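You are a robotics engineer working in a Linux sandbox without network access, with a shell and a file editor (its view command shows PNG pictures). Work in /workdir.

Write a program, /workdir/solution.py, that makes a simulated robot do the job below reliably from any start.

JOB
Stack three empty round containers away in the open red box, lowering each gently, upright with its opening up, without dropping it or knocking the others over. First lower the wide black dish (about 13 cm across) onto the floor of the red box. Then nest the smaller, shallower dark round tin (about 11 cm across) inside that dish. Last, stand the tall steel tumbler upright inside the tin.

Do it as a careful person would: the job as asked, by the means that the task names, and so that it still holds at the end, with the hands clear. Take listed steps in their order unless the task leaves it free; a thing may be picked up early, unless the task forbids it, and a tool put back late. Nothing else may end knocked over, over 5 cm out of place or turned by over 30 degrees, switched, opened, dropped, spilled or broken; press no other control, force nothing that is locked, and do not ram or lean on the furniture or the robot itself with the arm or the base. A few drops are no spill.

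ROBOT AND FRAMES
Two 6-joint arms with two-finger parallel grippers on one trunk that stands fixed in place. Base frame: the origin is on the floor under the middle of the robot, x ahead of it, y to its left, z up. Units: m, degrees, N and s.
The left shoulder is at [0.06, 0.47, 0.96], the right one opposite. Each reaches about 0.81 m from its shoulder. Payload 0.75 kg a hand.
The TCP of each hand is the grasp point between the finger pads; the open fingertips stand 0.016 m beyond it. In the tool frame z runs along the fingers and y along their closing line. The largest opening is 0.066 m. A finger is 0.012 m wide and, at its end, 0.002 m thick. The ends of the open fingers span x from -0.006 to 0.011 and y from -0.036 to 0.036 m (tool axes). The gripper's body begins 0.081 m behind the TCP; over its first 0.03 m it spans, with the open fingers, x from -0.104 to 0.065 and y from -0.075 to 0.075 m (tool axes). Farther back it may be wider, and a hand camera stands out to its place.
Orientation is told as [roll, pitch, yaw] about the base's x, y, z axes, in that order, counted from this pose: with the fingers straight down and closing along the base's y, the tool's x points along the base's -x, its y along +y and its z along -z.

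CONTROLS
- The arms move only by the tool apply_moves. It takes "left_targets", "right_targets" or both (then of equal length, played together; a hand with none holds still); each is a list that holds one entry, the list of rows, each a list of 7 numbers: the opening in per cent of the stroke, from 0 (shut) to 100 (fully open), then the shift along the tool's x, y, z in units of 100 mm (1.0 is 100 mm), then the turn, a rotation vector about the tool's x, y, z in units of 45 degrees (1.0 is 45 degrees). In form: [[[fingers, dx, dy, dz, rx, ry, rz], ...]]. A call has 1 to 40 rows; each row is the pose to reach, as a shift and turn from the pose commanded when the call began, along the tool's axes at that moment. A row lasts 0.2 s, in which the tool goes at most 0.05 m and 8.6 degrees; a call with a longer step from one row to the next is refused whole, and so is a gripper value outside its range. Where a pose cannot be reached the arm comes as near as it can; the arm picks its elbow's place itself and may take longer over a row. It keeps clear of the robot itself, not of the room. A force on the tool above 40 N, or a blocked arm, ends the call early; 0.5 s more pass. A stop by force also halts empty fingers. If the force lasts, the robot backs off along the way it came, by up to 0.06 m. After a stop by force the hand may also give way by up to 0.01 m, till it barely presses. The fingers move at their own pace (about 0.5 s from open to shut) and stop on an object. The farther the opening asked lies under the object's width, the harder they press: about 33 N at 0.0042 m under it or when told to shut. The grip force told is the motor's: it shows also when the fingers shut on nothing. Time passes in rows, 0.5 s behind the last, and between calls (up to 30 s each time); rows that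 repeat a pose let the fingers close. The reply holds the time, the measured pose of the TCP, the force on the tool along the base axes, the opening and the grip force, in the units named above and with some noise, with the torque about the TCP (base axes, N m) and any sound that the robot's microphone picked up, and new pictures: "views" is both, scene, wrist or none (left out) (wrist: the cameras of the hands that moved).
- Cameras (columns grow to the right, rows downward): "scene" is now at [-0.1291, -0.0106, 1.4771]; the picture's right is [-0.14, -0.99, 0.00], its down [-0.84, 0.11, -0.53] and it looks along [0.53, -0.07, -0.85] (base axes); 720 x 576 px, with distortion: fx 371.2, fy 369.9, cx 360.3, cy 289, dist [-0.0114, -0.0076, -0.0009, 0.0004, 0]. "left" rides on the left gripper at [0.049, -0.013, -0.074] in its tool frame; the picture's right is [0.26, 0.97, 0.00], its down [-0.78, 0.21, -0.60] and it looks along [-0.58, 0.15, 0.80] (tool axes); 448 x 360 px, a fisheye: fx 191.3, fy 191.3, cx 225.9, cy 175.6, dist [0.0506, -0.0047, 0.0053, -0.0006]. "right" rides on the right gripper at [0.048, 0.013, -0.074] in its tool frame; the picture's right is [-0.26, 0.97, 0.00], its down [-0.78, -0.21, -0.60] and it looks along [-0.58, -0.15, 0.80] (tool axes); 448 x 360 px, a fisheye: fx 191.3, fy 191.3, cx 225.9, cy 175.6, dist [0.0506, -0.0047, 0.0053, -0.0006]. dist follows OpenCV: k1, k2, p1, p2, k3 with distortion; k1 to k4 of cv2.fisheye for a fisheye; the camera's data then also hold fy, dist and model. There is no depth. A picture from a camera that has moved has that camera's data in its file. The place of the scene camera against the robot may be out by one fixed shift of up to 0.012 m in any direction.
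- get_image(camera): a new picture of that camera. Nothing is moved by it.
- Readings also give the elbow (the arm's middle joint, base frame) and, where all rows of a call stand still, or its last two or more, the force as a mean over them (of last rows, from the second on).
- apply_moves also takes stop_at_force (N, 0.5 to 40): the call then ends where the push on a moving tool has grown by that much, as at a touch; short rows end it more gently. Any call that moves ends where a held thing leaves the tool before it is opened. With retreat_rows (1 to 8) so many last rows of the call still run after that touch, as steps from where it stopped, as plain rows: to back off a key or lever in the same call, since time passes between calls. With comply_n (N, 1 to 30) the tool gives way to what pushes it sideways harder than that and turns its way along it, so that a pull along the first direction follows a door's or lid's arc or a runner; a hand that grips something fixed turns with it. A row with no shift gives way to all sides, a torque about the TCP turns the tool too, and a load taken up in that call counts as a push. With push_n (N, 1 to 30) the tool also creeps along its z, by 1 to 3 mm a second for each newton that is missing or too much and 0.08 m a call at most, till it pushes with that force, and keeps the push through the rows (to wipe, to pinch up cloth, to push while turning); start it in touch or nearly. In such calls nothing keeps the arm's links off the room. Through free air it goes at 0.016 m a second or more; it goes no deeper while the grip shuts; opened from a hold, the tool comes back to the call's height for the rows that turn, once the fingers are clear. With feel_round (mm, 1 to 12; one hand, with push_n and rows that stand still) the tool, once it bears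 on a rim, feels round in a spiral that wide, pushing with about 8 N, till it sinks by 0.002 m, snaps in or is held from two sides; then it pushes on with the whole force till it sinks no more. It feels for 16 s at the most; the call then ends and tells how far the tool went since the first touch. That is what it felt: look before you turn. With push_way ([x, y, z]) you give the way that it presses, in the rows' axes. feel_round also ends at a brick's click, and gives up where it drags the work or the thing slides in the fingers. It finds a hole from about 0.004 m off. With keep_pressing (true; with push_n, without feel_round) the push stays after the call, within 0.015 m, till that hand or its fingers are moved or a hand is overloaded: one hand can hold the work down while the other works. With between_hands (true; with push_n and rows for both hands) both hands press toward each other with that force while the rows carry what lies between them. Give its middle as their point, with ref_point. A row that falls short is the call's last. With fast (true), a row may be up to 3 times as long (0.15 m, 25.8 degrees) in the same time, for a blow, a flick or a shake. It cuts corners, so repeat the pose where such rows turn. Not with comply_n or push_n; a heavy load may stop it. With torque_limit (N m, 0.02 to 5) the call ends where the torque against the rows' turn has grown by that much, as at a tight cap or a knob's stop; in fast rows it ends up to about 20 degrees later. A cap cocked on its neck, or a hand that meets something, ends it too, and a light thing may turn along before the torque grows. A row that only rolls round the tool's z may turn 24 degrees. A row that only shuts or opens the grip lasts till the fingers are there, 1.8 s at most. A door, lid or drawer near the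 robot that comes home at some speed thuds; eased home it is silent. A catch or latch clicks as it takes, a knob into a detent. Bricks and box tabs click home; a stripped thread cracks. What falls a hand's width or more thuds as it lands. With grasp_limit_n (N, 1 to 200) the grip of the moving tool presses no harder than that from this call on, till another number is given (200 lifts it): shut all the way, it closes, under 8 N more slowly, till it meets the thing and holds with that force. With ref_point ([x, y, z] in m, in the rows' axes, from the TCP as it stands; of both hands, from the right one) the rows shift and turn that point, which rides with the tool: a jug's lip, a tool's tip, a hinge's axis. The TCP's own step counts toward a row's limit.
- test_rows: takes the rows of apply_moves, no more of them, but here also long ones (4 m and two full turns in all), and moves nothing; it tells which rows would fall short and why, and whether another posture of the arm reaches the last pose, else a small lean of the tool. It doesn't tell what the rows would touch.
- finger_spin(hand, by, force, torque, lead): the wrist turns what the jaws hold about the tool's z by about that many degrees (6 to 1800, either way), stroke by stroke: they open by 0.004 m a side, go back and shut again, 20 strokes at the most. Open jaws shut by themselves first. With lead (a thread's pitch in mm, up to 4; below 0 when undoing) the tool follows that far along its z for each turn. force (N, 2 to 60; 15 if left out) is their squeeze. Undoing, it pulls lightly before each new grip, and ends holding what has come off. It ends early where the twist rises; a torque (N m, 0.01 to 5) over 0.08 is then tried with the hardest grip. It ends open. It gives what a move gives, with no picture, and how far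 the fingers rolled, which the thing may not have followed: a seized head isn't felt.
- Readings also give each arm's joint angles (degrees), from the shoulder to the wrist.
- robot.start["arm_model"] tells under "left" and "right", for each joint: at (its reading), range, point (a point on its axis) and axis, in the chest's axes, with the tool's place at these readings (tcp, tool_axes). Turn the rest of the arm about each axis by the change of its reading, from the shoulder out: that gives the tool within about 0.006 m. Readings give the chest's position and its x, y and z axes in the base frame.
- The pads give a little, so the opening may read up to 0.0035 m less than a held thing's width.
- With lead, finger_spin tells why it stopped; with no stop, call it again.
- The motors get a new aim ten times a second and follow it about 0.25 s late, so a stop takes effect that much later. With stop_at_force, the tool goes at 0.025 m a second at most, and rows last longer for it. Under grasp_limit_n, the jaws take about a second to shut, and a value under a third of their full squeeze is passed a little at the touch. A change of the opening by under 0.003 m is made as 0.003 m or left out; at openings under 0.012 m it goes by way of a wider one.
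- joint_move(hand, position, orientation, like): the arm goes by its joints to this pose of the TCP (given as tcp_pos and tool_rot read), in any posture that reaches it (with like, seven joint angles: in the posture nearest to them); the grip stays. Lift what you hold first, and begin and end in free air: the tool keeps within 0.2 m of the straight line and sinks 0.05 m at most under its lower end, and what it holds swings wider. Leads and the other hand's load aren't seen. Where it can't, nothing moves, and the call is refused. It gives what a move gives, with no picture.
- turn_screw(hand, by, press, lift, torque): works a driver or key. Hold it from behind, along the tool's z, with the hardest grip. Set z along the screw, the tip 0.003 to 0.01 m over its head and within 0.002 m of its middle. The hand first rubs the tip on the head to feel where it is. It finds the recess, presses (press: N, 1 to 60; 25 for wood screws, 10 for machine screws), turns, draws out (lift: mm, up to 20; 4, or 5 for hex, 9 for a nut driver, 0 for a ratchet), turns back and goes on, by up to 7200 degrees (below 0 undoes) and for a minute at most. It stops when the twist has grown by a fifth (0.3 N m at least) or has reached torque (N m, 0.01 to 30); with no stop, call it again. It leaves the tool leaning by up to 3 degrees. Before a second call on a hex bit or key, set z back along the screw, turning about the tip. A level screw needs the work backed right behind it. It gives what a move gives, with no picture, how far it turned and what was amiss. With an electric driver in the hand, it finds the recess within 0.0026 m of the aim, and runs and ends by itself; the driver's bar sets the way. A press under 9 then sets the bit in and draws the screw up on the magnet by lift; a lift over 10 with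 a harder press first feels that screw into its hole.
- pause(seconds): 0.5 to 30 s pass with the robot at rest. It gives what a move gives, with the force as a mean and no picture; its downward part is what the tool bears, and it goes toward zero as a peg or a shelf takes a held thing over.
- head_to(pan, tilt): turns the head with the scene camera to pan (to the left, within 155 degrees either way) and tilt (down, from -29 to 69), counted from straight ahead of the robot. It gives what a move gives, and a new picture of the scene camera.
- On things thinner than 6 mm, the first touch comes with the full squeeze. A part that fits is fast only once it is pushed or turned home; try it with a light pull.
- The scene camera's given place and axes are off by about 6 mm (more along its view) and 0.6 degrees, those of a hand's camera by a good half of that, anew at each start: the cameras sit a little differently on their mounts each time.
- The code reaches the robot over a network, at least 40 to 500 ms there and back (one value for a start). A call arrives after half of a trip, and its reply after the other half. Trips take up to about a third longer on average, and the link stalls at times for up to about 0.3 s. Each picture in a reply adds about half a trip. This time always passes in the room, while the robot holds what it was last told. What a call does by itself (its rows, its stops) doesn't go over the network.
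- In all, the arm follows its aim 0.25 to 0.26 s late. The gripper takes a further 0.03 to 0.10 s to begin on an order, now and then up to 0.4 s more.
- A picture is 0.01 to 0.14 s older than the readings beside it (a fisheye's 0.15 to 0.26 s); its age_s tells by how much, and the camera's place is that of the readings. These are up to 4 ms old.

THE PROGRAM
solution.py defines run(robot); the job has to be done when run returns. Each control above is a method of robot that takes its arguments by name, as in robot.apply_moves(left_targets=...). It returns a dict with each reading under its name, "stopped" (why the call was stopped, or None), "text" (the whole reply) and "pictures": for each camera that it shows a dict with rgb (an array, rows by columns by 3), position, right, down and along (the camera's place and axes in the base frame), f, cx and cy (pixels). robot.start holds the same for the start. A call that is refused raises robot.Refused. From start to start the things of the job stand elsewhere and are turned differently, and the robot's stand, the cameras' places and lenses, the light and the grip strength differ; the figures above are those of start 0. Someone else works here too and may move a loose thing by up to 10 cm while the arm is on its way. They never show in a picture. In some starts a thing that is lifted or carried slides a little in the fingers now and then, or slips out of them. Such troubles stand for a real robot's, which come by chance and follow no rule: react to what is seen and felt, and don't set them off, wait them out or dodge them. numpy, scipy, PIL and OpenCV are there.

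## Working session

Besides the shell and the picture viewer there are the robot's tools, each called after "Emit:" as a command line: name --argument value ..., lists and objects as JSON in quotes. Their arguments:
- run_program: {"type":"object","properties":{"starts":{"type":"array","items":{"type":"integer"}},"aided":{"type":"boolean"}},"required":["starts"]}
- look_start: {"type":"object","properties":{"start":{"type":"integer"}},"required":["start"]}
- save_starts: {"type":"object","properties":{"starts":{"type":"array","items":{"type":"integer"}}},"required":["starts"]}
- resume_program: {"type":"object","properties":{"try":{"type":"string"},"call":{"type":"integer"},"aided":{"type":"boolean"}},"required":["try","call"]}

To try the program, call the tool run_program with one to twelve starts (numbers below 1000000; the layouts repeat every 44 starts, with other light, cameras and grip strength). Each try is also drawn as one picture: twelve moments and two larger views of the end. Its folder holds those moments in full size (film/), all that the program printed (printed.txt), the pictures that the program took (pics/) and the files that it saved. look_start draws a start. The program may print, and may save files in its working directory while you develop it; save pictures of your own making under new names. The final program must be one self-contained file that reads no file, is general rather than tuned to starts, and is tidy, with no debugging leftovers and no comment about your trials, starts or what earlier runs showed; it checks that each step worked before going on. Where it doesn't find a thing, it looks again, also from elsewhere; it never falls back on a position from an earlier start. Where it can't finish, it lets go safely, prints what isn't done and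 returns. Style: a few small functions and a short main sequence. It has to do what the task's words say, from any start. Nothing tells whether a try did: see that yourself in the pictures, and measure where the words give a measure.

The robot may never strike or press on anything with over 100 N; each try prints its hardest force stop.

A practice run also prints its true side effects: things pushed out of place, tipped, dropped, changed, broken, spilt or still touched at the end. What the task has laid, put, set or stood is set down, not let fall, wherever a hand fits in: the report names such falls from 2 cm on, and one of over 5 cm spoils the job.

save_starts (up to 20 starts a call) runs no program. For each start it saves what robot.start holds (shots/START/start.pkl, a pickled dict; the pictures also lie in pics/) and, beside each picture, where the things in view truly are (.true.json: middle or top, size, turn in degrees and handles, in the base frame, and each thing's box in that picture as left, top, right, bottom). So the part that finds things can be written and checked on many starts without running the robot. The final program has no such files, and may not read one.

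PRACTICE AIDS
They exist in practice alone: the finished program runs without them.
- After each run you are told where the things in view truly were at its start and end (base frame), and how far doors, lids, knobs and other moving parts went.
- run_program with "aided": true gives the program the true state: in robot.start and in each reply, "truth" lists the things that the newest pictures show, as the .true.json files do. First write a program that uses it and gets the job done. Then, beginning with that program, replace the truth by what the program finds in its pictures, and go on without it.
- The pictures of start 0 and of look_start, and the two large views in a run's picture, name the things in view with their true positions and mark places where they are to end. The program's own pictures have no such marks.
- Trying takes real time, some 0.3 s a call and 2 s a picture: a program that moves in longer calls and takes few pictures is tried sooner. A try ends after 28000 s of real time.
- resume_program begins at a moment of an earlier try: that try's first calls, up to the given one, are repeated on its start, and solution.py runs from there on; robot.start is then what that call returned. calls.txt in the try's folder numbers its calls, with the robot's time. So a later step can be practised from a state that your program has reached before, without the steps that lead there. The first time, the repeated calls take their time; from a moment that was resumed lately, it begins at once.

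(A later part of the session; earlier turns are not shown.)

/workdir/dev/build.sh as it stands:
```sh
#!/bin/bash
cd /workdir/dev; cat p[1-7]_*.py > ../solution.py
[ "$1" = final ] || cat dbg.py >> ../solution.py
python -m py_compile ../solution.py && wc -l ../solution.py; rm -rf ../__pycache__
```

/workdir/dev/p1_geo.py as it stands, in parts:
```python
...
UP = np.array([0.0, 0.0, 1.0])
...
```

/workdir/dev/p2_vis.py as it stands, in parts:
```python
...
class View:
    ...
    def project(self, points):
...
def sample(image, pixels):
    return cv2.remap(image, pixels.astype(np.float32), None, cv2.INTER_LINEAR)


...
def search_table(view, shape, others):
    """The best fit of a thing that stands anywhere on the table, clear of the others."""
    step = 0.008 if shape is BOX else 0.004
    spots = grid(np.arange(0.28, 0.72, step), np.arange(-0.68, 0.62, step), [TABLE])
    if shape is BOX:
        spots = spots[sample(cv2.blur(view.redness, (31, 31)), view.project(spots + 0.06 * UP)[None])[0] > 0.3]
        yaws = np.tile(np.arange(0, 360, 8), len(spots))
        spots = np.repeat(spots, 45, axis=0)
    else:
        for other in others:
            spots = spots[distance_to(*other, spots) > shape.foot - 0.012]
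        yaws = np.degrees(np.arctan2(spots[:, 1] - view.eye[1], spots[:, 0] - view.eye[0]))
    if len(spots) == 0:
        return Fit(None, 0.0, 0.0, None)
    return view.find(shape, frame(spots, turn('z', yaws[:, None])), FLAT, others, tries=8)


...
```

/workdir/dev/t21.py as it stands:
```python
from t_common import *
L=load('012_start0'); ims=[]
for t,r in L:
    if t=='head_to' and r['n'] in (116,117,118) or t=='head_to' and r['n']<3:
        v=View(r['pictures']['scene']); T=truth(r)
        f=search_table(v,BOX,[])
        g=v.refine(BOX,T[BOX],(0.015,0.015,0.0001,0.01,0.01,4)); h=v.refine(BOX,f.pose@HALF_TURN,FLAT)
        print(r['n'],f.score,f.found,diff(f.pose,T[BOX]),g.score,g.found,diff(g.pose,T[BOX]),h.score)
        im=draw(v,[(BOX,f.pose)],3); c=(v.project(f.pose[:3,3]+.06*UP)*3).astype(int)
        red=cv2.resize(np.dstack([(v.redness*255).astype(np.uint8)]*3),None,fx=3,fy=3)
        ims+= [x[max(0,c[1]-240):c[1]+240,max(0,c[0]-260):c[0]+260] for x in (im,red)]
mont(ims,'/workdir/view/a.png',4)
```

View /workdir/view/a.png

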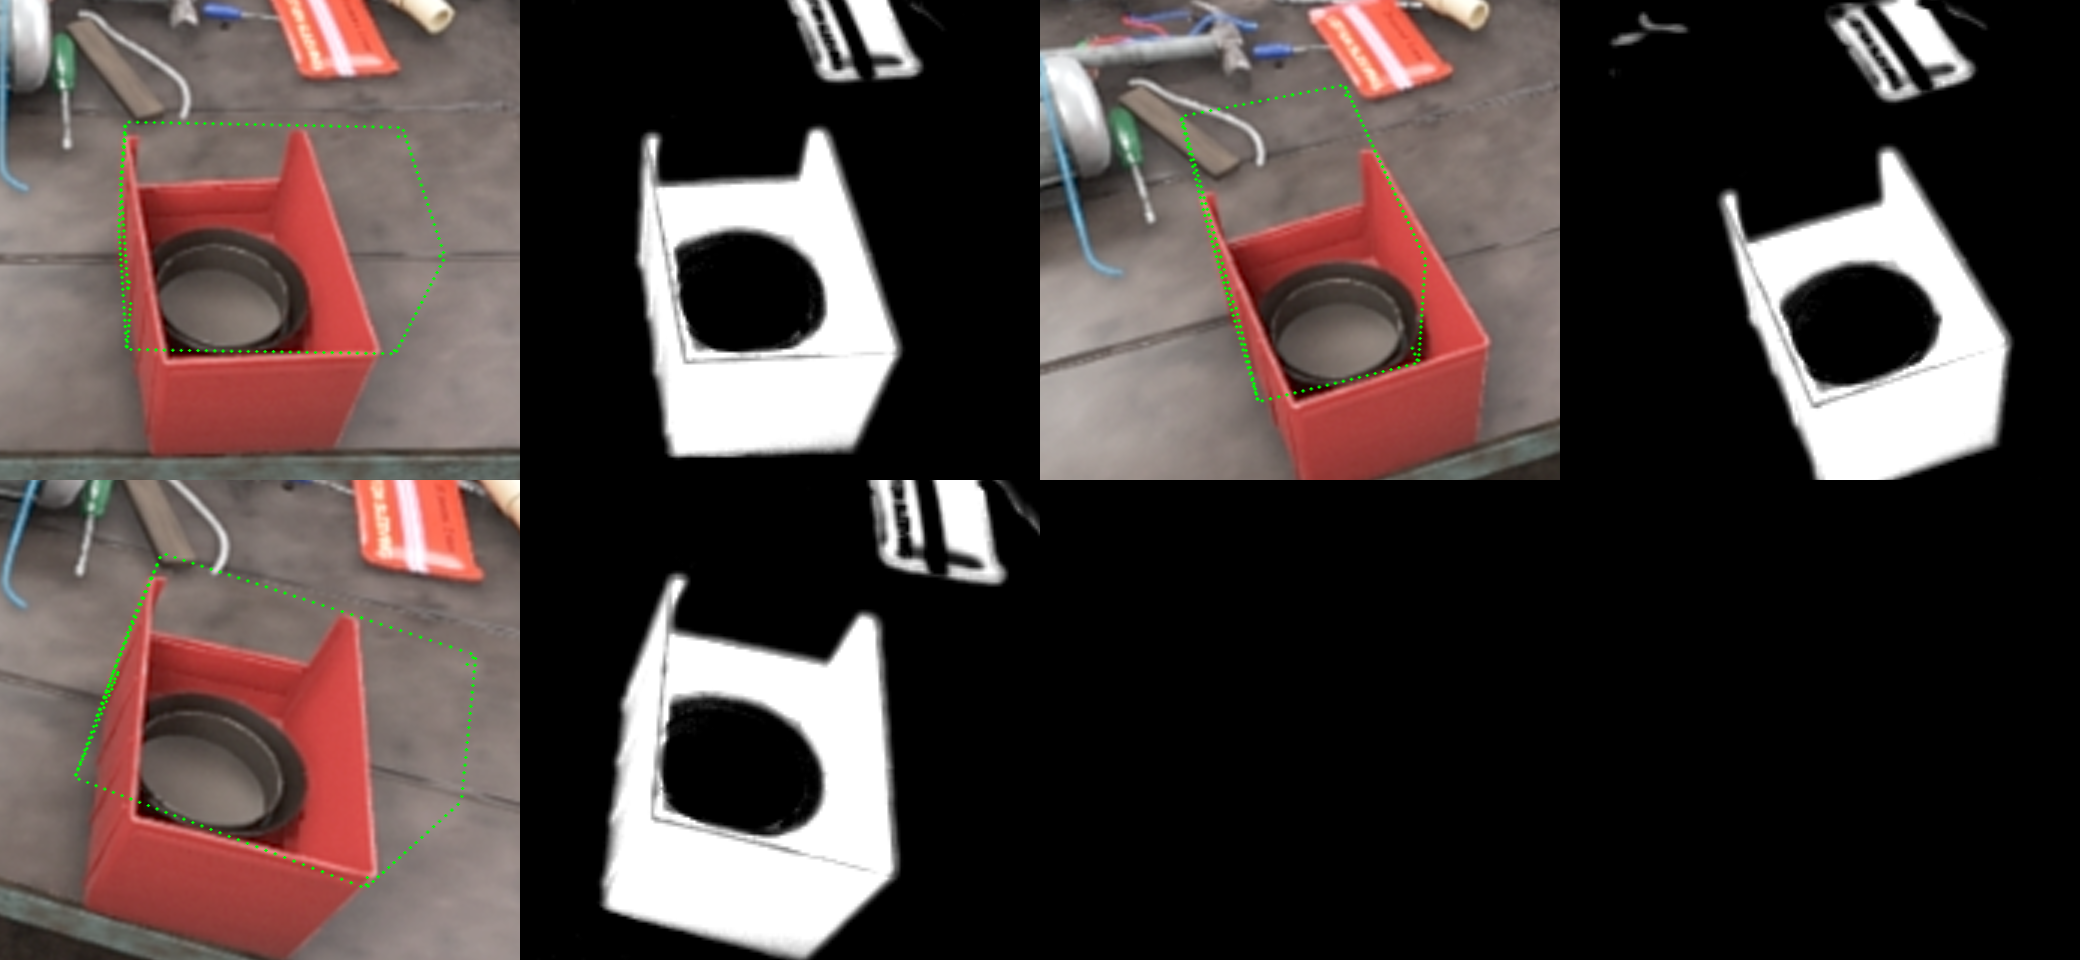

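```bash
cd /workdir/dev; python - <<'E'
s=open('p2_vis.py').read()
s=s.replace("""        spots = spots[sample(cv2.blur(view.redness, (31, 31)), view.project(spots + 0.06 * UP)[None])[0] > 0.3]
""","""        filled = cv2.morphologyEx(cv2.blur(view.redness, (5, 5)), cv2.MORPH_CLOSE, np.ones((71, 71)))
        spots = spots[sample(cv2.blur(filled, (31, 31)), view.project(spots + 0.06 * UP)[None])[0] > 0.35]
""")
open('p2_vis.py','w').write(s)
E
cat t13.py; time OMP_NUM_THREADS=1 python t21.py; time OMP_NUM_THREADS=1 python t13.py | tail -30
```

```text
from t_common import *
import json
np.set_printoptions(precision=1)
def go(s,pic,T):
    v=View(pic); P={}; row=f'{s}'
    for sh in(BOX,DISH,TIN,TUMBLER):
        f=search_table(v,sh,list(P.items())); P[sh]=f.pose; d=diff(f.pose,T[sh]) if sh in T else np.full(6,99)
        ok='' if np.hypot(*d[:2])<30 and (sh is not BOX or abs(d[5])<3) else 'BAD'
        if sh is BOX: g=v.refine(BOX,f.pose@frame(rotation=turn('z',180)),FLAT); row+=f' box {f.score:.2f} {f.found:.0f} ({g.score:.2f} {g.found:.0f}){ok}'
        else: row+=f' {sh.name[:3]} {f.score:.2f}{ok}'+(f' ({search_table(v,sh,list(P.items())).score:.2f})' if s>=100 else '')
    print(row,'edge %.3f'%table_edge(v,.42),flush=True)
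if sys.argv[1]=='a':
    for s in range(100,111):
        r=[r for t,r in load(f'008_start{s}') if t=='survey'][0]; go(s,r['pictures']['scene'],truth(r))
for s in range(0,12) if sys.argv[1]=='a' else range(12,44):
    r=pickle.load(open(f'/workdir/shots/{s}/start.pkl','rb'))
    go(s,r['pictures']['scene'],truth({'truth':json.load(open(f'/workdir/shots/{s}/pics/000_scene.true.json'))['things']}))
116 0.9228050319390995 155.95405039770782 [  4.7 -15.    0.    0.   -0.   -0.3] 0.921523124908603 155.7374081095539 [  4.7 -15.    0.    0.   -0.   -0.2] 0.8084679315086781
117 0.9347750687627169 159.84653675842458 [ -1.1 -13.    0.    0.   -0.   -0.5] 0.934011242910896 159.71592253776322 [ -1.4 -13.1   0.    0.   -0.   -0.5] 0.80226642882241
118 0.9222707022294772 154.0192072723227 [ 11.8 -14.9   0.    0.   -0.   -0.1] 0.919176752204615 153.5025176181707 [ 11.6 -14.9   0.    0.   -0.   -0.1] 0.7784853707118103
real	0m3.912s
user	0m3.498s
sys	0m0.518s
Traceback (most recent call last):
  File "/workdir/dev/t13.py", line 12, in <module>
    if sys.argv[1]=='a':
       ~~~~~~~~^^^
IndexError: list index out of range

real	0m0.265s
user	0m0.251s
sys	0m0.016s
```

```bash
cd /workdir/dev; ./build.sh
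```

```text
1018 ../solution.py
```

Emit:
run_program --starts '[0,1,2,5]' --aided true

```text
start 0: the program ran to its end; ended at 536 s after 229 calls; force stops 0; side effects: none; picture: runs/013_start0/film.png
truly, at the start (base frame, m): black parts dish middle [0.447, -0.464, 0.773], turned 55.0 degrees; scrap box middle [0.46, -0.154, 0.812], turned 93.0 degrees; round tin middle [0.423, 0.045, 0.766], turned 24.0 degrees; steel tumbler middle [0.49, 0.258, 0.807], turned -177.0 degrees
truly, at the end (base frame, m): black parts dish middle [0.432, -0.155, 0.777], turned -26.0 degrees; scrap box middle [0.46, -0.155, 0.813], turned 93.0 degrees; round tin middle [0.432, -0.154, 0.774], turned 83.0 degrees; steel tumbler middle [0.433, -0.153, 0.819], turned -38.0 degrees
truly, parts that move: tester dial turns from 0 (shut) to 110 (open) degrees: 0 at the start, 0 to 0 on the way, 0 at the end; cooler motor shaft turns from 0 (shut) to 360 (open) degrees: -0 at the start, -0 to -0 on the way, -0 at the end
[119] Trying again: the left hand does not see the tumbler.
[196] Trying again: the tumbler met something 0.062 m over its place.
[229] The dish, the tin and the tumbler are stacked in the box.

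start 1: the program ran to its end; ended at 401 s after 210 calls; force stops 0; side effects: none; picture: runs/013_start1/film.png
truly, at the start (base frame, m): black parts dish middle [0.419, -0.46, 0.773], turned 75.0 degrees; scrap box middle [0.398, -0.195, 0.812], turned 139.0 degrees; round tin middle [0.465, 0.038, 0.766], turned -101.0 degrees; steel tumbler middle [0.422, 0.152, 0.807], turned 178.0 degrees
truly, at the end (base frame, m): black parts dish middle [0.39, -0.2, 0.777], turned 47.0 degrees; scrap box middle [0.397, -0.194, 0.813], turned 139.0 degrees; round tin middle [0.388, -0.2, 0.774], turned 91.0 degrees; steel tumbler middle [0.384, -0.199, 0.819], turned 62.0 degrees
truly, parts that move: cooler motor shaft turns from 0 (shut) to 360 (open) degrees: -0 at the start, -0 to -0 on the way, -0 at the end; tester dial turns from 0 (shut) to 110 (open) degrees: 0 at the start, 0 to 0 on the way, 0 at the end
[20] Trying again: the right hand does not see the dish.
[44] Trying again: the dish met something 0.143 m over its place.
[210] The dish, the tin and the tumbler are stacked in the box.

start 2: the program ran to its end; ended at 570 s after 194 calls; force stops 0; side effects: none; picture: runs/013_start2/film.png
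truly, at the start (base frame, m): black parts dish middle [0.571, -0.357, 0.773], turned -123.0 degrees; scrap box middle [0.471, -0.097, 0.812], turned -81.0 degrees; round tin middle [0.423, 0.153, 0.766], turned 161.0 degrees; steel tumbler middle [0.55, 0.314, 0.807], turned -134.0 degrees
truly, at the end (base frame, m): black parts dish middle [0.466, -0.095, 0.777], turned -102.0 degrees; scrap box middle [0.471, -0.097, 0.813], turned -81.0 degrees; round tin middle [0.418, 0.066, 0.766], turned 145.0 degrees; steel tumbler middle [0.55, 0.314, 0.807], turned -134.0 degrees
truly, parts that move: tester dial turns from 0 (shut) to 110 (open) degrees: 0 at the start, 0 to 0 on the way, 0 at the end; cooler motor shaft turns from 0 (shut) to 360 (open) degrees: -0 at the start, -0 to -0 on the way, -0 at the end
[24] Trying again: the right hand does not see the dish.
[82] Trying again: the tin has moved.
[88] Trying again: the tin has moved.
[98] Trying again: the tin has moved.
[107] Trying again: the tin has moved.
[116] Trying again: the tin has moved.
[125] Trying again: the tin has moved.
[132] Trying again: the tin has moved.
[142] Trying again: the tin has moved.
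[191] Trying again: the tin has moved.
[194] Not stacked: tin, tumbler.

start 5: the program ran to its end; ended at 454 s after 128 calls; force stops 0; side effects: none; picture: runs/013_start5/film.png
truly, at the start (base frame, m): black parts dish middle [0.443, -0.304, 0.773], turned -79.0 degrees; scrap box middle [0.422, -0.122, 0.812], turned 88.0 degrees; round tin middle [0.519, 0.046, 0.766], turned 8.0 degrees; steel tumbler middle [0.383, 0.183, 0.807], turned 91.0 degrees
truly, at the end (base frame, m): black parts dish middle [0.391, -0.119, 0.777], turned 41.0 degrees; scrap box middle [0.422, -0.122, 0.813], turned 88.0 degrees; round tin middle [0.519, 0.046, 0.766], turned 8.0 degrees; steel tumbler middle [0.383, 0.183, 0.807], turned 91.0 degrees
truly, parts that move: cooler motor shaft turns from 0 (shut) to 360 (open) degrees: -0 at the start, -0 to -0 on the way, -0 at the end; tester dial turns from 0 (shut) to 110 (open) degrees: 0 at the start, 0 to 0 on the way, 0 at the end
[37] Trying again: the dish met something 0.160 m over its place.
[44] Trying again: the dish met something 0.145 m over its place.
[71] Trying again: the right hand does not see the red box.
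[80] Trying again: not found: dish.
[88] Trying again: not found: dish.
[96] Trying again: not found: dish.
[104] Trying again: not found: dish.
[112] Trying again: not found: dish.
[120] Trying again: not found: dish.
[128] Trying again: not found: dish.
[128] Not stacked: dish, tin, tumbler.
```

```bash
cd /workdir/runs; cut -c1-260 013_start0/trace.txt
```

```text
[2]  go l [ 280.0  578.1 1080.0] calls 2 off [ 0.0  1.8 -1.6 -0.3 -0.1 -0.0] lean 0.00
[3]  go r [ 280.0 -578.1 1080.0] calls 1 off [-1.0  0.9 -1.4  1.0 -0.1 -0.1] lean 0.00
[4] SURVEY red box [ 464.9 -168.3] off [  4.9 -14.3] dish [ 453.3 -485.4] off [  6.3 -21.4] tin [424.9  31.8] off [  1.9 -13.2] tumbler [495.3 246.8] off [  5.3 -11.2] yaw 3.18 edge 0.35
[6]  go l [495.3 246.8 960.0] calls 1 off [-3.3 -1.9 -5.5  1.1  0.8 -0.5] lean 0.00
[8]   sight l tumbler 0.73 155 seen [-12.1  12.8   4.8   1.3   3.8  -0.0] err [  6.7 -10.8  -4.4   0.5  -3.7  -0.1]
[9]  go l [ 280.0  578.1 1080.0] calls 1 off [-6.0 -0.4  1.4 -0.7 -1.2  0.5] lean 0.00
[11]  go r [ 464.9 -168.3  960.0] calls 1 off [-3.3 -0.4 -4.3 -1.1  0.3  0.5] lean 0.00
[13] front 3.18 true 3.00
[14]   sight r red box 0.95 63 seen [-3.8 10.1  1.3  0.6  1.0  0.3] err [ 2.4 -8.5 -1.2 -1.3 -0.2 -0.2]
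[15]  go r [ 280.0 -578.1 1080.0] calls 1 off [-0.6 -1.1 -2.5  1.0 -0.5 -0.5] lean 0.00
[15] PICK right dish [ 468.7 -423.5  790.1] tooltilt 11.00 stretch 424.78 cl -102.40 q [ 11.0  42.0  91.0 -13.0  52.0  30.0] cpu 1.26
[16]  go r [ 468.7 -423.5  939.6] calls 1 off [-3.7  2.4 -2.2 -0.2  0.6  0.3] lean 0.00
[17]  grip 45 w 29.90 moved [1.0 0.1 0.1]
[19]   sight r dish 0.94 153 seen [-4.6  7.3  0.8 -2.7  0.5 -0.0] err [  5.2 -15.9  -1.9  -1.1  -0.8   0.1]
[20]  go r [ 468.7 -423.5  845.1] calls 1 off [-0.0 -2.4  0.9  0.2  0.2  0.1] lean 0.00
[21]   sight r dish 0.92 116 seen [-0.6  5.7 -0.2 -4.5 -0.4 -0.0] err [  6.3 -22.8   0.2   1.0  -1.0   0.0]
[26]  lower to 0.00 got 0.27 calls 5 off [-0.9 -0.0] w 29.90
[27]  grip 0 w 3.80 moved [ 0.1 -0.4 -0.5]
[29]   hold 0.79 change [-0.3  0.1 -2.6 -0.2 -0.4  0.0] held true-est (box axes) [-1.4  8.2 -3.5] tilt true 1 est 1.24 w 3.80
[30]  go r [ 469.5 -422.3  936.0] calls 1 off [ 0.5 -0.2  0.6 -0.1 -0.0  0.2] lean 0.00
[31]   hold 0.81 change [ 0.5 -0.9  2.9  1.4 -1.0  0.2] held true-est (box axes) [ 0.1  8.9 -0.4] tilt true 1 est 2.36 w 3.80
[31] PLACE BOX [-24.0   0.0   4.0] right dish [ 504.5 -175.9  795.5] tooltilt 9.90 stretch 569.85 cl 11.62 q [ 31.0  64.0  45.0   7.0  78.0 120.0] dip 0.00
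[32]  go r [ 504.5 -175.9  938.6] calls 1 off [-2.3 -1.8 -4.1 -0.7  0.5  0.5] lean 0.25
[34]   hold 0.65 change [ 2.0 -1.1  5.3  0.4  3.9 -0.3] held true-est (box axes) [1.2 8.8 1.0] tilt true 3 est 3.59 w 3.80
[34]   sight r red box 0.89 33 seen [  5.7  -7.5 -10.8   0.5   0.2   0.1] err [  4.0 -15.7   3.9   2.1  -1.0  -0.4] held true-est (box axes) [ 3.3  0.8 -3.4] tilt true 3 est 4.59 w 3.80
[36]  lower to 115.00 got 114.35 calls 2 off [ 0.9 -0.0] w 3.80
[37]   hold 0.70 change [-1.2  1.2 -2.3 -1.8 -3.8  0.6] held true-est (box axes) [ 1.6  1.1 -5.4] tilt true 6 est 4.38 w 3.80
[37]   sight r red box 0.94 26 seen [ 1.8  2.1 -9.6  0.2 -0.6 -0.9] err [  3.7 -15.3   5.6   2.0  -0.8  -0.3] held true-est (box axes) [ 1.9  0.9 -7.2] tilt true 6 est 4.49 w 3.80
[41]  lower to 65.00 got 66.83 calls 4 off [-0.6  1.0] w 3.80
[42]   hold 0.68 change [ 1.4 -1.6 -2.5  2.7  2.1  0.1] held true-est (box axes) [ 2.9 -0.5 -9.5] tilt true 3 est 3.65 w 3.80
[53]  lower to -4.00 got 2.45 calls 11 off [-0.2  1.9] w 4.30
[54]  grip 20 w 13.30 moved [ 0.0  0.1 -1.6]
[56] PRINT left 0.56 0.64 0 0 2
[58]  go r [ 502.4 -175.7  918.9] calls 2 off [ 1.4  0.3 -3.8 -0.2  0.3 -0.2] lean 0.00
[59]  grip 100 w 66.10 moved [ 0.0  0.0 -2.6]
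[60]   sight r red box 0.67 58 seen [ 4.5 -3.0  7.1  1.9  4.2 -1.7] err [ -0.1 -11.9   0.4  -0.5  -2.2   0.5]
[60] CHECK dish 0.86 146 top in box [-29.6   1.9   4.2] tilt 0.97 true [-28.0   0.6   4.0] 0
[61]  go r [ 500.1 -172.7  917.8] calls 1 off [ 1.4  0.2  0.4  0.1 -0.3 -0.0] lean 0.00
[63]  go r [ 280.0 -578.1 1080.0] calls 2 off [ 0.6 -1.4  1.9 -0.0 -0.2  0.2] lean 0.00
[64] SURVEY red box [ 465.0 -168.3] off [  5.0 -14.3] tin [424.8  31.6] off [  1.8 -13.4] tumbler [495.4 246.8] off [  5.4 -11.2] dish [ 435.3 -168.0] off [  3.3 -13.0] yaw 3.18 edge 0.35
[64] PICK right tin [386.6  -4.0 784.3] tooltilt 5.10 stretch 581.04 cl -106.25 q [ 53.0  66.0  43.0   5.0  69.0 -86.0] cpu 0.08
[66]  go r [386.6  -4.0 935.5] calls 2 off [-3.1  0.5 -0.3 -0.2  0.1  0.2] lean 3.50
[67]  grip 45 w 29.90 moved [ 0.2  0.2 -3.8]
[69]   sight r tin 0.93 155 seen [ 1.8  2.1  0.5  4.5 -1.5 -0.0] err [ -0.1 -10.3   0.3  -0.9  -0.5   0.7]
[70]  go r [386.6  -4.0 839.3] calls 1 off [ 2.4 -0.3 -2.4 -0.2  0.0 -0.1] lean 0.00
[71]   sight r tin 0.92 117 seen [-2.8  0.4  1.6  1.6 -1.6 -0.0] err [  3.3 -10.5  -0.2  -0.2   0.1   0.6]
[75]  lower to 0.00 got 1.13 calls 4 off [2.1 0.7] w 29.90
[76]  grip 0 w 2.90 moved [-0.5 -0.5 -0.4]
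[78]   hold 0.93 change [-3.9 -1.3  0.6  3.7  0.2 -1.4] held true-est (box axes) [ 1.8 -2.4  1.0] tilt true 2 est 4.03 w 2.90
[79]  go r [386.7  -4.6 935.1] calls 1 off [ 0.3 -1.9  0.6 -0.1  0.2 -0.2] lean 0.00
[80]   hold 0.92 change [-0.3  0.2 -0.2  0.3  0.8 -0.2] held true-est (box axes) [ 2.2 -1.8  0.9] tilt true 2 est 4.20 w 2.90
[80] PLACE BOX [-29.6   1.9   7.5] right tin [ 442.4 -210.7  794.9] tooltilt 12.33 stretch 500.56 cl 5.02 q [  37.0   52.0   70.0   -8.0   68.0 -148.0] dip 8.00
[81]  go r [ 442.4 -210.7  949.1] calls 1 off [-0.2  2.3  3.8  0.5  0.1 -0.5] lean 0.00
[83]   hold 0.95 change [ 0.6  0.2  0.6 -0.2  1.2 -0.0] held true-est (box axes) [ 2.4 -0.5  2.6] tilt true 10 est 7.90 w 2.90
[83]   sight r red box 1.00 19 seen [ 8.0 -0.1  1.9  0.3  0.4  1.1] err [ 2.4 -9.4 -1.6 -0.3  0.2 -0.2] held true-est (box axes) [ 2.6 -1.6  4.0] tilt true 10 est 7.96 w 2.90
[83]   sight r dish 0.99 55 seen [-2.3 -2.5  7.7  2.0  1.6 -0.0] err [ 2.7 -9.7 -2.8 -0.2 -0.6 -0.6] held true-est (box axes) [ 1.7 -1.6  4.8] tilt true 10 est 7.69 w 2.90
[86]  lower to 115.00 got 115.78 calls 3 off [0.2 1.9] w 2.90
[87]   hold 0.95 change [-0.0  0.0 -0.1  0.1  0.1 -0.0] held true-est (box axes) [ 1.4 -2.1  4.3] tilt true 10 est 8.02 w 2.90
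[87]   sight r red box 0.99 15 seen [ 3.8  0.5 -2.0  1.0 -0.3  0.1] err [  2.6 -10.6  -2.2  -0.1  -0.7  -0.7] held true-est (box axes) [ 1.5 -1.3  3.6] tilt true 10 est 7.84 w 2.90
[87]   sight r dish 0.90 53 seen [-0.1 -1.4  4.0  2.4  2.1 -0.0] err [  1.9 -10.4  -2.5  -0.3  -1.0  -0.9] held true-est (box axes) [ 1.9 -1.7  3.9] tilt true 10 est 7.91 w 2.90
[91]  lower to 65.00 got 65.83 calls 4 off [1.8 0.4] w 2.90
[92]   hold 0.97 change [ 0.2  0.0 -1.3 -0.8 -1.8  0.3] held true-est (box axes) [ 1.6 -2.2  2.5] tilt true 11 est 8.80 w 2.90
[92]   sight r dish 0.74 33 seen [ 0.2 -1.1  2.8  2.4  0.8 -0.0] err [ 1.2 -9.7 -2.7 -0.6 -1.0 -1.0] held true-est (box axes) [ 2.0 -2.8  2.8] tilt true 11 est 9.01 w 2.90
[102]  lower to -4.00 got 2.28 calls 10 off [3.3 0.0] w 3.50
[103]  grip 14 w 9.00 moved [-0.1  0.4  0.1]
[105] PRINT left 0.80 0.80 2 3 4
[107]  go r [ 439.5 -214.6  920.2] calls 2 off [-0.4  0.2 -1.1  0.2  0.1  0.1] lean 0.00
[108]  grip 100 w 65.80 moved [-0.4  0.4  0.0]
[109]   sight r red box 0.86 50 seen [-8.2 -1.5 -2.4  2.3 -1.5 -0.9] err [ 2.6 -9.7 -1.8 -0.9 -0.8 -0.0]
[109] CHECK dish 0.85 86 top in box [-27.7  -0.6   6.2] tilt 0.74 true [-28.0   1.6   4.0] 0
[109] CHECK tin 0.97 158 top in box [-27.8   2.1   9.2] tilt 0.20 true [-27.9   2.6   8.0] 0
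[111]  go r [ 280.0 -578.1 1080.0] calls 2 off [ 1.1 -0.4 -5.3  0.6  1.1 -0.1] lean 0.00
[112] SURVEY red box [ 465.0 -168.8] off [  5.0 -13.8] tumbler [495.4 246.8] off [  5.4 -11.2] dish [ 437.3 -171.0] off [  5.3 -16.0] tin [ 437.1 -168.3] off [  5.1 -14.3] yaw 3.22 edge 0.35
[112] PICK left tumbler [478.4 278.1 855.0] tooltilt 4.00 stretch 463.37 cl -36.61 q [-23.0  38.0  81.0  -3.0  58.0 136.0] cpu 2.00
[114]  go l [478.4 278.1 935.4] calls 2 off [-0.1  1.4 -0.3  0.3  0.3  0.0] lean 0.00
[115]  grip 45 w 29.90 moved [-0.1 -1.1 -0.3]
[117]   sight l tumbler 0.71 152 seen [ 2.8  3.2  2.3 -4.4  0.3  0.0] err [  4.1 -17.8  -4.8   3.9  -2.5  -0.8]
[118]  go l [478.4 278.1 910.0] calls 1 off [ 1.3  1.7  0.1 -0.1 -0.2 -0.0] lean 0.00
[119] PRINT Trying again: the left hand does not see the tumbler.
[120]  go l [478.6 279.5 915.3] calls 1 off [ 2.3  0.5  2.1 -0.2 -0.0 -0.0] lean 0.00
[122]  go l [ 280.0  578.1 1080.0] calls 2 off [-0.4 -0.7 -2.8 -0.3  0.5 -0.1] lean 0.00
[123]  grip 100 w 66.10 moved [-0.1  0.6  0.7]
[124] SURVEY red box [ 464.9 -168.9] off [  4.9 -13.9] tumbler [472.3 313.0] off [  4.3 -12.0] dish [ 437.3 -171.0] off [  5.3 -16.0] tin [ 437.1 -168.4] off [  5.1 -14.4] yaw 3.23 edge 0.35
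[124] PICK left tumbler [459.2 346.2 855.0] tooltilt 4.00 stretch 420.61 cl -36.61 q [-16.0  31.0  93.0  -4.0  53.0 -42.0] cpu 2.09
[125]  go l [459.2 346.2 935.3] calls 1 off [ 0.1  4.0 -2.4  0.9 -0.0 -0.1] lean 0.00
[126]  grip 45 w 29.90 moved [ 1.1 -0.9 -0.2]
[128]   sight l tumbler 0.79 162 seen [-0.2 -2.3 -0.1  1.4 -0.3 -0.0] err [  4.5 -14.5  -5.3   2.9  -2.5  -0.8]
[129]  go l [459.2 346.2 910.0] calls 1 off [-0.7 -0.8  1.1  0.2  0.3 -0.1] lean 0.00
[130]   sight l tumbler 0.75 119 seen [-0.3  0.2 -1.5 -0.9 -1.1 -0.0] err [  5.1 -14.9  -4.3   3.1  -1.9  -0.7]
[134]  lower to 0.00 got 1.62 calls 4 off [ 0.1 -0.9] w 29.90
[135]  grip 0 w 2.30 moved [-0.5  0.2 -0.9]
[137]   hold 0.67 change [-4.0  2.3  4.2 -1.7 -2.5  0.2] held true-est (box axes) [-2.7 -2.2  4.8] tilt true 1 est 3.52 w 2.30
[138]  go l [ 459.3  345.5 1008.5] calls 1 off [-2.2 -0.1 -0.7 -0.1  0.1 -0.1] lean 0.00
[139]   hold 0.70 change [-0.1  0.3  0.5 -0.3 -0.0  0.1] held true-est (box axes) [-2.2 -0.7  4.3] tilt true 1 est 3.60 w 2.30
[139] PLACE table [-61.2 152.5  -0.0] left tumbler [372.1   9.3 858.5] tooltilt 6.49 stretch 535.59 cl -33.47 q [ -55.0   54.0   53.0   -1.0   67.0 -101.0] dip 0.00
[141]  go l [ 372.1    9.3 1005.6] calls 2 off [-1.1 -1.1 -5.4  0.4  0.4 -0.0] lean 0.00
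[143]   hold 0.64 change [-0.2  0.6  1.2 -0.6 -0.1 -0.2] held true-est (box axes) [-4.8 -8.3  7.1] tilt true 3 est 1.05 w 2.30
[144]  lower to 115.00 got 116.12 calls 1 off [3.8 0.8] w 2.30
[145]   hold 0.66 change [ 1.8 -3.2  1.5  1.6  1.1  0.2] held true-est (box axes) [-5.7 -7.1  8.6] tilt true 4 est 1.25 w 2.30
[149]  lower to 65.00 got 64.46 calls 4 off [-0.3 -0.9] w 2.30
[150]   hold 0.62 change [-1.6  2.8 -1.1 -1.6 -0.9 -0.1] held true-est (box axes) [-6.1 -8.6  7.6] tilt true 2 est 1.83 w 2.30
[159]  lower to -4.00 got -3.09 calls 9 off [-2.2  0.3] w 2.30
[160]  grip 30 w 20.30 moved [-0.2  0.5 -0.9]
[162] PRINT left 0.65 0.52 14 1 11
[163]  go l [368.9  10.5 916.2] calls 1 off [ 0.3 -0.9  0.4 -0.1  0.0 -0.2] lean 0.00
[164]  go l [ 280.0  578.1 1080.0] calls 1 off [-2.5  3.6 -6.2 -1.5 -0.1  0.7] lean 0.00
[165]  grip 100 w 66.10 moved [-0.2  1.6  0.3]
[166] SURVEY red box [ 465.0 -168.9] off [  5.0 -13.9] tumbler [386.4 -34.0] off [  5.4 -15.0] dish [ 437.3 -171.1] off [  5.3 -16.1] tin [ 437.1 -168.5] off [  5.1 -14.5] yaw 3.25 edge 0.35
[166] PICK right tumbler [350.9 -36.8 855.0] tooltilt 4.00 stretch 530.44 cl -36.61 q [ 57.0  49.0  62.0  -3.0  67.0 -42.0] cpu 0.07
[168]  go r [350.9 -36.8 935.5] calls 2 off [1.6 2.0 2.8 0.3 0.0 0.4] lean 0.00
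[169]  grip 45 w 29.90 moved [-0.3  1.2  4.3]
[171]   sight r tumbler 0.67 134 seen [-3.3  0.8  6.8  2.3  1.4  0.0] err [ 4.3 -8.2 -8.4 -2.9  0.2  0.0]
[172]  go r [350.9 -36.8 910.0] calls 1 off [ 0.6 -1.6 -3.3 -0.9 -0.0 -0.1] lean 0.00
[173]   sight r tumbler 0.59 105 seen [-1.7  1.4 -3.1 -0.4  0.7  0.0] err [ 5.5 -9.2 -6.8 -2.9 -0.2 -0.4]
[178]  lower to 0.00 got -0.90 calls 5 off [ 1.0 -2.3] w 29.90
[179]  grip 0 w 3.50 moved [ 1.1  0.4 -1.1]
[181]   hold 0.84 change [ 0.2  9.6  1.8 -4.9  0.2  0.1] held true-est (box axes) [ 0.5 -1.8  3.3] tilt true 3 est 4.84 w 3.20
[182]  go r [ 355.1  -37.3 1006.9] calls 1 off [ 0.7  0.3 -2.6 -0.0  0.1 -0.1] lean 0.00
[183]   hold 0.84 change [ 0.6 -0.8 -2.5  1.0  0.3  0.0] held true-est (box axes) [ 1.1 -0.5  0.9] tilt true 3 est 4.17 w 3.20
[183] PLACE BOX [-27.8   2.1   8.7] right tumbler [ 467.0 -184.6  861.6] tooltilt 7.93 stretch 525.71 cl 20.74 q [ 33.0  49.0  60.0   6.0  76.0 142.0] dip 0.00
[185]  go r [ 467.0 -184.6  999.9] calls 2 off [-0.2 -0.2 -1.6  0.3  0.3 -0.1] lean 0.00
[187]   hold 0.70 change [ 1.0 -7.8  2.8  4.2  0.2  0.1] held true-est (box axes) [-1.1 -0.1  6.6] tilt true 6 est 4.54 w 3.20
[187]   sight r red box 0.97 52 seen [ 3.5 -4.1 -6.7 -1.2 -1.8  0.3] err [ 3.7 -6.2 -2.7 -1.8  0.2 -1.0] held true-est (box axes) [ 1.0 -4.1  1.7] tilt true 6 est 5.68 w 3.20
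[187]   sight r dish 0.95 96 seen [-0.6  1.0  9.7 -2.2  3.9  0.0] err [ 2.2 -6.3 -5.6 -2.1 -0.5 -1.3] held true-est (box axes) [ 1.8 -4.2  5.0] tilt true 6 est 5.04 w 3.20
[189]  lower to 115.00 got 115.79 calls 2 off [2.0 1.2] w 3.20
[190]   hold 0.70 change [ 0.4  0.4  0.5 -1.1  0.7 -0.2] held true-est (box axes) [ 2.4 -3.8  5.4] tilt true 3 est 1.75 w 3.20
[190]   sight r red box 0.96 52 seen [ 2.3  0.7 -7.1 -0.6 -0.6 -1.2] err [ 1.4 -6.5 -3.4 -2.1 -0.6 -1.0] held true-est (box axes) [ 3.2 -3.7  3.2] tilt true 3 est 1.78 w 3.20
[190]   sight r dish 0.95 95 seen [-0.5  1.2 12.4 -0.6  3.0 -0.0] err [ 0.5 -5.6 -5.2 -2.7 -0.7 -1.2] held true-est (box axes) [ 3.6 -4.3  5.4] tilt true 3 est 2.24 w 3.20
[194]  lower to 65.00 got 65.93 calls 4 off [ 0.5 -0.3] w 3.20
[195]   hold 0.72 change [-1.6  8.6 -2.8 -4.3 -1.4  0.2] held true-est (box axes) [-0.5 -2.8  3.8] tilt true 3 est 4.51 w 3.20
[195]   sight r dish 0.96 85 seen [-0.3  2.7  5.4  1.3  6.0  0.0] err [ 0.1 -6.7 -6.7 -3.4 -1.0 -1.1] held true-est (box axes) [-0.6 -1.4  5.6] tilt true 3 est 5.23 w 3.20
[196]  lower to -4.00 got 62.39 calls 1 off [1.5 1.4] w 3.20
[196] PRINT Trying again: the tumbler met something 0.062 m over its place.
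[197]  go r [ 469.3 -184.3 1000.9] calls 1 off [ 0.6 -1.4  0.5 -0.1  0.2  0.3] lean 0.00
[198]  go r [ 280.0 -578.1 1080.0] calls 1 off [-7.4  3.7  0.4  1.0 -0.9 -0.3] lean 0.00
[199] SURVEY red box [ 464.9 -168.8] off [  4.9 -13.8] dish [ 437.2 -171.0] off [  5.2 -16.0] tin [ 437.0 -168.3] off [  5.0 -14.3] yaw 3.21 edge 0.35
[199] PLACE BOX [-27.8   2.1   8.7] right tumbler [ 466.4 -187.6  861.6] tooltilt 9.11 stretch 528.91 cl 18.32 q [ 32.0  49.0  62.0   8.0  75.0 145.0] dip 0.00
[201]  go r [ 466.4 -187.6  999.9] calls 2 off [ 2.5  0.8 -2.0 -0.3 -0.2 -0.2] lean 0.00
[203]   hold 0.73 change [ 1.3 -8.3  3.0  3.9  1.0 -0.2] held true-est (box axes) [ 4.2 -3.1  8.0] tilt true 8 est 4.04 w 3.20
[203]   sight r red box 0.95 52 seen [ 1.5 -2.3 -6.4 -1.0 -1.9 -0.4] err [-0.6 -5.0 -2.5 -2.6 -0.7 -0.9] held true-est (box axes) [ 5.4 -5.2  3.3] tilt true 8 est 4.89 w 3.20
[203]   sight r dish 0.93 90 seen [-0.8  1.2  6.2 -2.1  4.1  0.0] err [-2.5 -4.9 -4.5 -3.1 -1.5 -1.1] held true-est (box axes) [ 6.5 -5.3  5.8] tilt true 8 est 4.23 w 3.20
[205]  lower to 115.00 got 112.38 calls 2 off [ 1.2 -0.2] w 3.20
[206]   hold 0.70 change [-0.1 -0.3  1.1 -0.2  0.0  0.2] held true-est (box axes) [ 6.5 -5.0  6.2] tilt true 3 est 0.83 w 3.20
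[206]   sight r red box 0.97 50 seen [-0.1  1.2 -5.6 -0.9 -1.5 -0.7] err [-2.4 -5.3 -2.6 -2.9 -1.4 -0.9] held true-est (box axes) [ 6.6 -4.7  4.2] tilt true 3 est 0.79 w 3.20
[206]   sight r dish 0.92 98 seen [-0.7  1.0 12.4  0.7  4.8 -0.0] err [-4.1 -3.7 -4.6 -3.9 -1.7 -1.1] held true-est (box axes) [ 7.4 -5.8  6.9] tilt true 3 est 1.40 w 3.20
[210]  lower to 65.00 got 64.11 calls 4 off [-1.2  0.8] w 3.20
[211]   hold 0.68 change [-1.2  7.8 -3.0 -4.0 -1.0  0.1] held true-est (box axes) [ 4.1 -4.8  5.1] tilt true 5 est 4.01 w 3.20
[211]   sight r dish 0.96 67 seen [-1.6  2.9  4.3  2.1  5.2 -0.0] err [-3.2 -5.0 -5.8 -4.4 -1.8 -1.1] held true-est (box axes) [ 3.0 -3.1  6.6] tilt true 5 est 4.49 w 3.20
[221]  lower to -4.00 got -1.11 calls 10 off [ 2.4 -2.2] w 3.20
[222]  grip 30 w 19.40 moved [-0.2  0.0  0.4]
[224] PRINT left 0.81 0.81 3 -1 0
[225]  go r [ 467.4 -192.0  919.0] calls 1 off [ 0.1 -0.2 -1.4 -0.1  0.2  0.3] lean 0.00
[226]  grip 100 w 66.10 moved [-0.5  0.6  1.2]
[227]   sight r red box 0.92 63 seen [-0.9  2.3 -7.3 -0.8 -1.5 -0.9] err [-2.0 -7.2 -0.4 -3.6 -1.5 -0.3]
[227] CHECK dish 0.78 65 top in box [-29.4  -0.5   6.4] tilt 0.67 true [-28.0   1.6   4.0] 0
[227] CHECK tin 0.78 72 top in box [-27.5   0.8  10.8] tilt 0.60 true [-27.9   2.6   8.0] 0
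[227] CHECK tumbler 0.62 107 top in box [-32.5   4.7  10.5] tilt 1.85 true [-26.8   3.5  12.0] 0
[229]  go r [ 280.0 -578.1 1080.0] calls 2 off [ 1.3 -0.7 -2.6  0.6  0.6  0.1] lean 0.00
[229] PRINT The dish, the tin and the tumbler are stacked in the box.
```

```bash
cd /workdir/dev; cat steps.py; python steps.py 013_start0 186 200; python steps.py 013_start0 50 58;  python steps.py 013_start1 36 45; python steps.py 013_start5 30 45
```

```text
from t_common import *
L=load(sys.argv[1]); a,b=int(sys.argv[2]),int(sys.argv[3]); R={r['n']:r for t,r in L if t=='apply_moves'}
for t,r in L:
    if t=='step' and a<=r['n']<=b:
        h=r['side']; print(r['n'],'asked',1000*(r['aim']-r['before'])[:3,3],'got',1000*(r['read']-r['before'])[:3,3],'F',R[r['n']][h+'_force'],'tau',r['torque'][:5],'idle',r['idle'][:5],'w %.1f'%(1000*r['width']),'rows',len(R[r['n']]['kw'][h+'_targets'][0]))
188 asked [  3.9  -2.5 -15. ] got [  3.3  -0.4 -15.5] F [14.3, 8.4, 5.8] tau [-0.3  1.  -2.   0.1  0.4] idle [ 0.   1.2  0.2  0.  -0. ] w 3.2 rows 12
189 asked [ 0.7 -2.1 -2.5] got [ 2.7 -0.9 -1.7] F [10.6, 7.3, 6.1] tau [ 0.3 -0.1 -2.1  0.1  0.5] idle [ 0.   1.2  0.2  0.  -0. ] w 3.2 rows 6
191 asked [  1.8  -1.  -15. ] got [  2.1  -1.2 -13.9] F [-16.7, -11.3, -8.0] tau [ 0.3 -0.4  3.  -0.1 -0.5] idle [ 0.   1.2  0.2  0.  -0. ] w 3.2 rows 5
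192 asked [ -0.3   0.2 -15. ] got [ -0.3   0.3 -13.4] F [1.1, 1.9, 3.9] tau [ 0.3 -1.6 -1.3 -0.1  0.1] idle [ 0.   1.2  0.2  0.  -0. ] w 3.2 rows 5
193 asked [  0.   -0.1 -15. ] got [ -0.8  -1.1 -16. ] F [5.7, 3.3, 6.0] tau [ 0.3 -1.8 -2.2 -0.1  0.5] idle [ 0.   1.2  0.2  0.  -0. ] w 3.2 rows 4
194 asked [ 0.8  1.  -7.8] got [ 1.3  0.7 -6.9] F [4.2, 2.6, 6.3] tau [ 0.3 -2.3 -2.2 -0.1  0.4] idle [ 0.   1.2  0.2  0.  -0. ] w 3.2 rows 2
196 asked [ -1.    1.4 -15. ] got [ 0.6  2.8 -6.2] F [-4.9, -1.9, 1.8] tau [ 0.3 -1.9 -0.2 -0.1  0. ] idle [ 0.   1.2  0.2  0.  -0. ] w 3.2 rows 9
197 asked [ 0.  0. 77.] got [ 0.6 -1.4 77.5] F [-23.1, -13.2, -10.9] tau [ 0.3 -1.2  3.1 -0.1 -0.4] idle [ 0.   1.2  0.2  0.  -0. ] w 3.2 rows 12
198 asked [-189.9 -392.4   78.6] got [-197.3 -388.7   79. ] F [0.6, 0.6, -10.1] tau [ 0.3  2.8  3.1  0.1 -0.5] idle [ 0.   1.2  0.2  0.  -0. ] w 3.2 rows 32
200 asked [193.8 386.8 -80.6] got [193.4 384.8 -95.1] F [-19.7, -13.6, -6.9] tau [-0.3 -2.1  2.2 -0.1  0.4] idle [ 0.   1.2  0.2  0.  -0. ] w 3.2 rows 32
50 asked [ 0.  0. -4.] got [-0.5  0.1 -4.1] F [4.9, 2.3, 7.7] tau [-0.3 -4.2 -2.8 -0.1  0.7] idle [ 0.   1.2  0.2  0.  -0. ] w 4.1 rows 5
51 asked [ 0.  0. -4.] got [-1.7 -0.8 -2.1] F [-9.7, -8.1, 7.9] tau [-0.3 -5.1 -0.9 -0.1  0.4] idle [ 0.   1.2  0.2  0.  -0. ] w 4.1 rows 5
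52 asked [ 0.  0. -4.] got [ 1.2  0.3 -0.3] F [-22.0, -14.9, 11.0] tau [-0.3 -7.5 -0.2 -0.1  0. ] idle [ 0.   1.2  0.2  0.  -0. ] w 4.1 rows 5
53 asked [ 0.  0. -4.] got [ 1.4  1.1 -0.1] F [6.0, 4.2, 17.8] tau [-0.3 -9.9 -5.9 -0.1  1. ] idle [ 0.   1.2  0.2  0.  -0. ] w 4.3 rows 4
55 asked [ 0.  -0.1 17.6] got [-2.2 -1.5  0.6] F [-5.8, -4.4, -4.5] tau [-0.3  2.3  2.1 -0.1 -0.4] idle [ 0.   1.2  0.2  0.  -0. ] w 13.3 rows 6
57 asked [  0.    0.  119.4] got [ -2.5  -0.5 111.2] F [-26.0, -18.8, -5.5] tau [-0.3 -2.   2.8 -0.1 -0.5] idle [ 0.   1.2  0.2  0.  -0. ] w 13.3 rows 14
58 asked [2.5 0.5 8.3] got [3.9 0.8 4.5] F [17.8, 12.9, 4.8] tau [ 0.3  0.9 -2.1 -0.1  0.5] idle [ 0.   1.2  0.2  0.  -0. ] w 13.3 rows 5
36 asked [ 0.  0. 25.] got [ 3.9  1.1 28.4] F [-0.9, 0.3, -12.1] tau [ 0.3  4.4  2.8 -0.1 -0.5] idle [ 0.  -0.2  0.3  0.  -0. ] w 3.7 rows 7
38 asked [  0.    0.  114.6] got [ -1.6  -0.1 113.6] F [0.3, 0.3, -11.9] tau [ 0.3  4.4  3.3 -0.1 -0.4] idle [ 0.  -0.2  0.3  0.  -0. ] w 3.7 rows 12
40 asked [ 39.3 316.5   5.8] got [ 38.4 316.7  -2.8] F [-3.4, -3.0, 1.9] tau [-0.3 -1.9 -0.4 -0.1  0.2] idle [ 0.  -0.2  0.3  0.  -0. ] w 3.7 rows 24
41 asked [ 0.9 -0.2  8.6] got [0.6 0.4 4.1] F [16.0, 14.7, 2.4] tau [ 0.3  2.7 -1.5 -0.1  0.3] idle [ 0.  -0.2  0.3  0.  -0. ] w 3.7 rows 4
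44 asked [ -8.   -7.6 -15. ] got [-7.4 -6.5  5.2] F [12.9, 11.0, 3.0] tau [ 0.3  1.6 -1.7 -0.1  0.3] idle [ 0.  -0.2  0.3  0.  -0. ] w 3.7 rows 31
45 asked [-161.4 -418.   139.1] got [-164.3 -417.8  137.4] F [2.3, -0.3, -9.9] tau [ 0.3  3.1  3.1  0.1 -0.4] idle [ 0.  -0.2  0.3  0.  -0. ] w 3.7 rows 29
31 asked [  0.    0.  120.1] got [ -1.2  -0.1 120.1] F [1.1, -0.8, -11.4] tau [ 0.3  3.9  3.   0.1 -0.3] idle [ 0.  -1.4 -0.1  0.  -0.1] w 3.6 rows 13
33 asked [ 83.  217.4   0.7] got [ 49.1 130.   -4.2] F [-18.3, -12.2, -6.4] tau [ 0.3 -0.8  3.6 -0.1 -0.5] idle [ 0.  -1.4 -0.1  0.  -0.1] w 3.6 rows 32
34 asked [33.9 87.4  4.9] got [35.  86.2  4.9] F [6.6, 4.5, 4.0] tau [ 0.3 -0.7 -1.4 -0.1  0.4] idle [ 0.  -1.4 -0.1  0.  -0.1] w 3.6 rows 23
37 asked [ -9.4  -1.9 -15. ] got [-11.3  -2.2  16.3] F [15.9, 10.4, 4.9] tau [-0.3  1.3 -1.8  0.1  0.4] idle [ 0.  -1.4 -0.1  0.  -0.1] w 3.6 rows 31
38 asked [-207.2 -429.9  120. ] got [-211.9 -427.6  120.3] F [1.2, 1.5, -11.7] tau [ 0.3  3.   3.6  0.1 -0.5] idle [ 0.  -1.4 -0.1  0.  -0.1] w 3.8 rows 34
40 asked [ 213.2  427.8 -137. ] got [ 212.8  421.8 -150.4] F [-14.9, -11.8, -1.4] tau [-0.3 -2.6  1.2 -0.1  0.4] idle [ 0.  -1.4 -0.1  0.  -0.1] w 3.6 rows 34
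41 asked [ 0.4  6.  13.4] got [ 1.2  6.4 10.7] F [-1.1, -2.3, -11.0] tau [-0.3  5.5  3.5 -0.1 -0.2] idle [ 0.  -1.4 -0.1  0.  -0.1] w 3.6 rows 2
44 asked [-13.9  -0.1 -15. ] got [-14.9  -0.7   2.1] F [10.9, 7.6, 3.3] tau [-0.3  0.8 -1.7  0.1  0.4] idle [ 0.  -1.4 -0.1  0.  -0.1] w 3.6 rows 31
45 asked [-206.5 -429.2  138.4] got [-210.8 -427.2  140.5] F [1.2, 0.3, -12.1] tau [ 0.3  3.1  3.7  0.1 -0.5] idle [ 0.  -1.4 -0.1  0.  -0.1] w 3.8 rows 30
```

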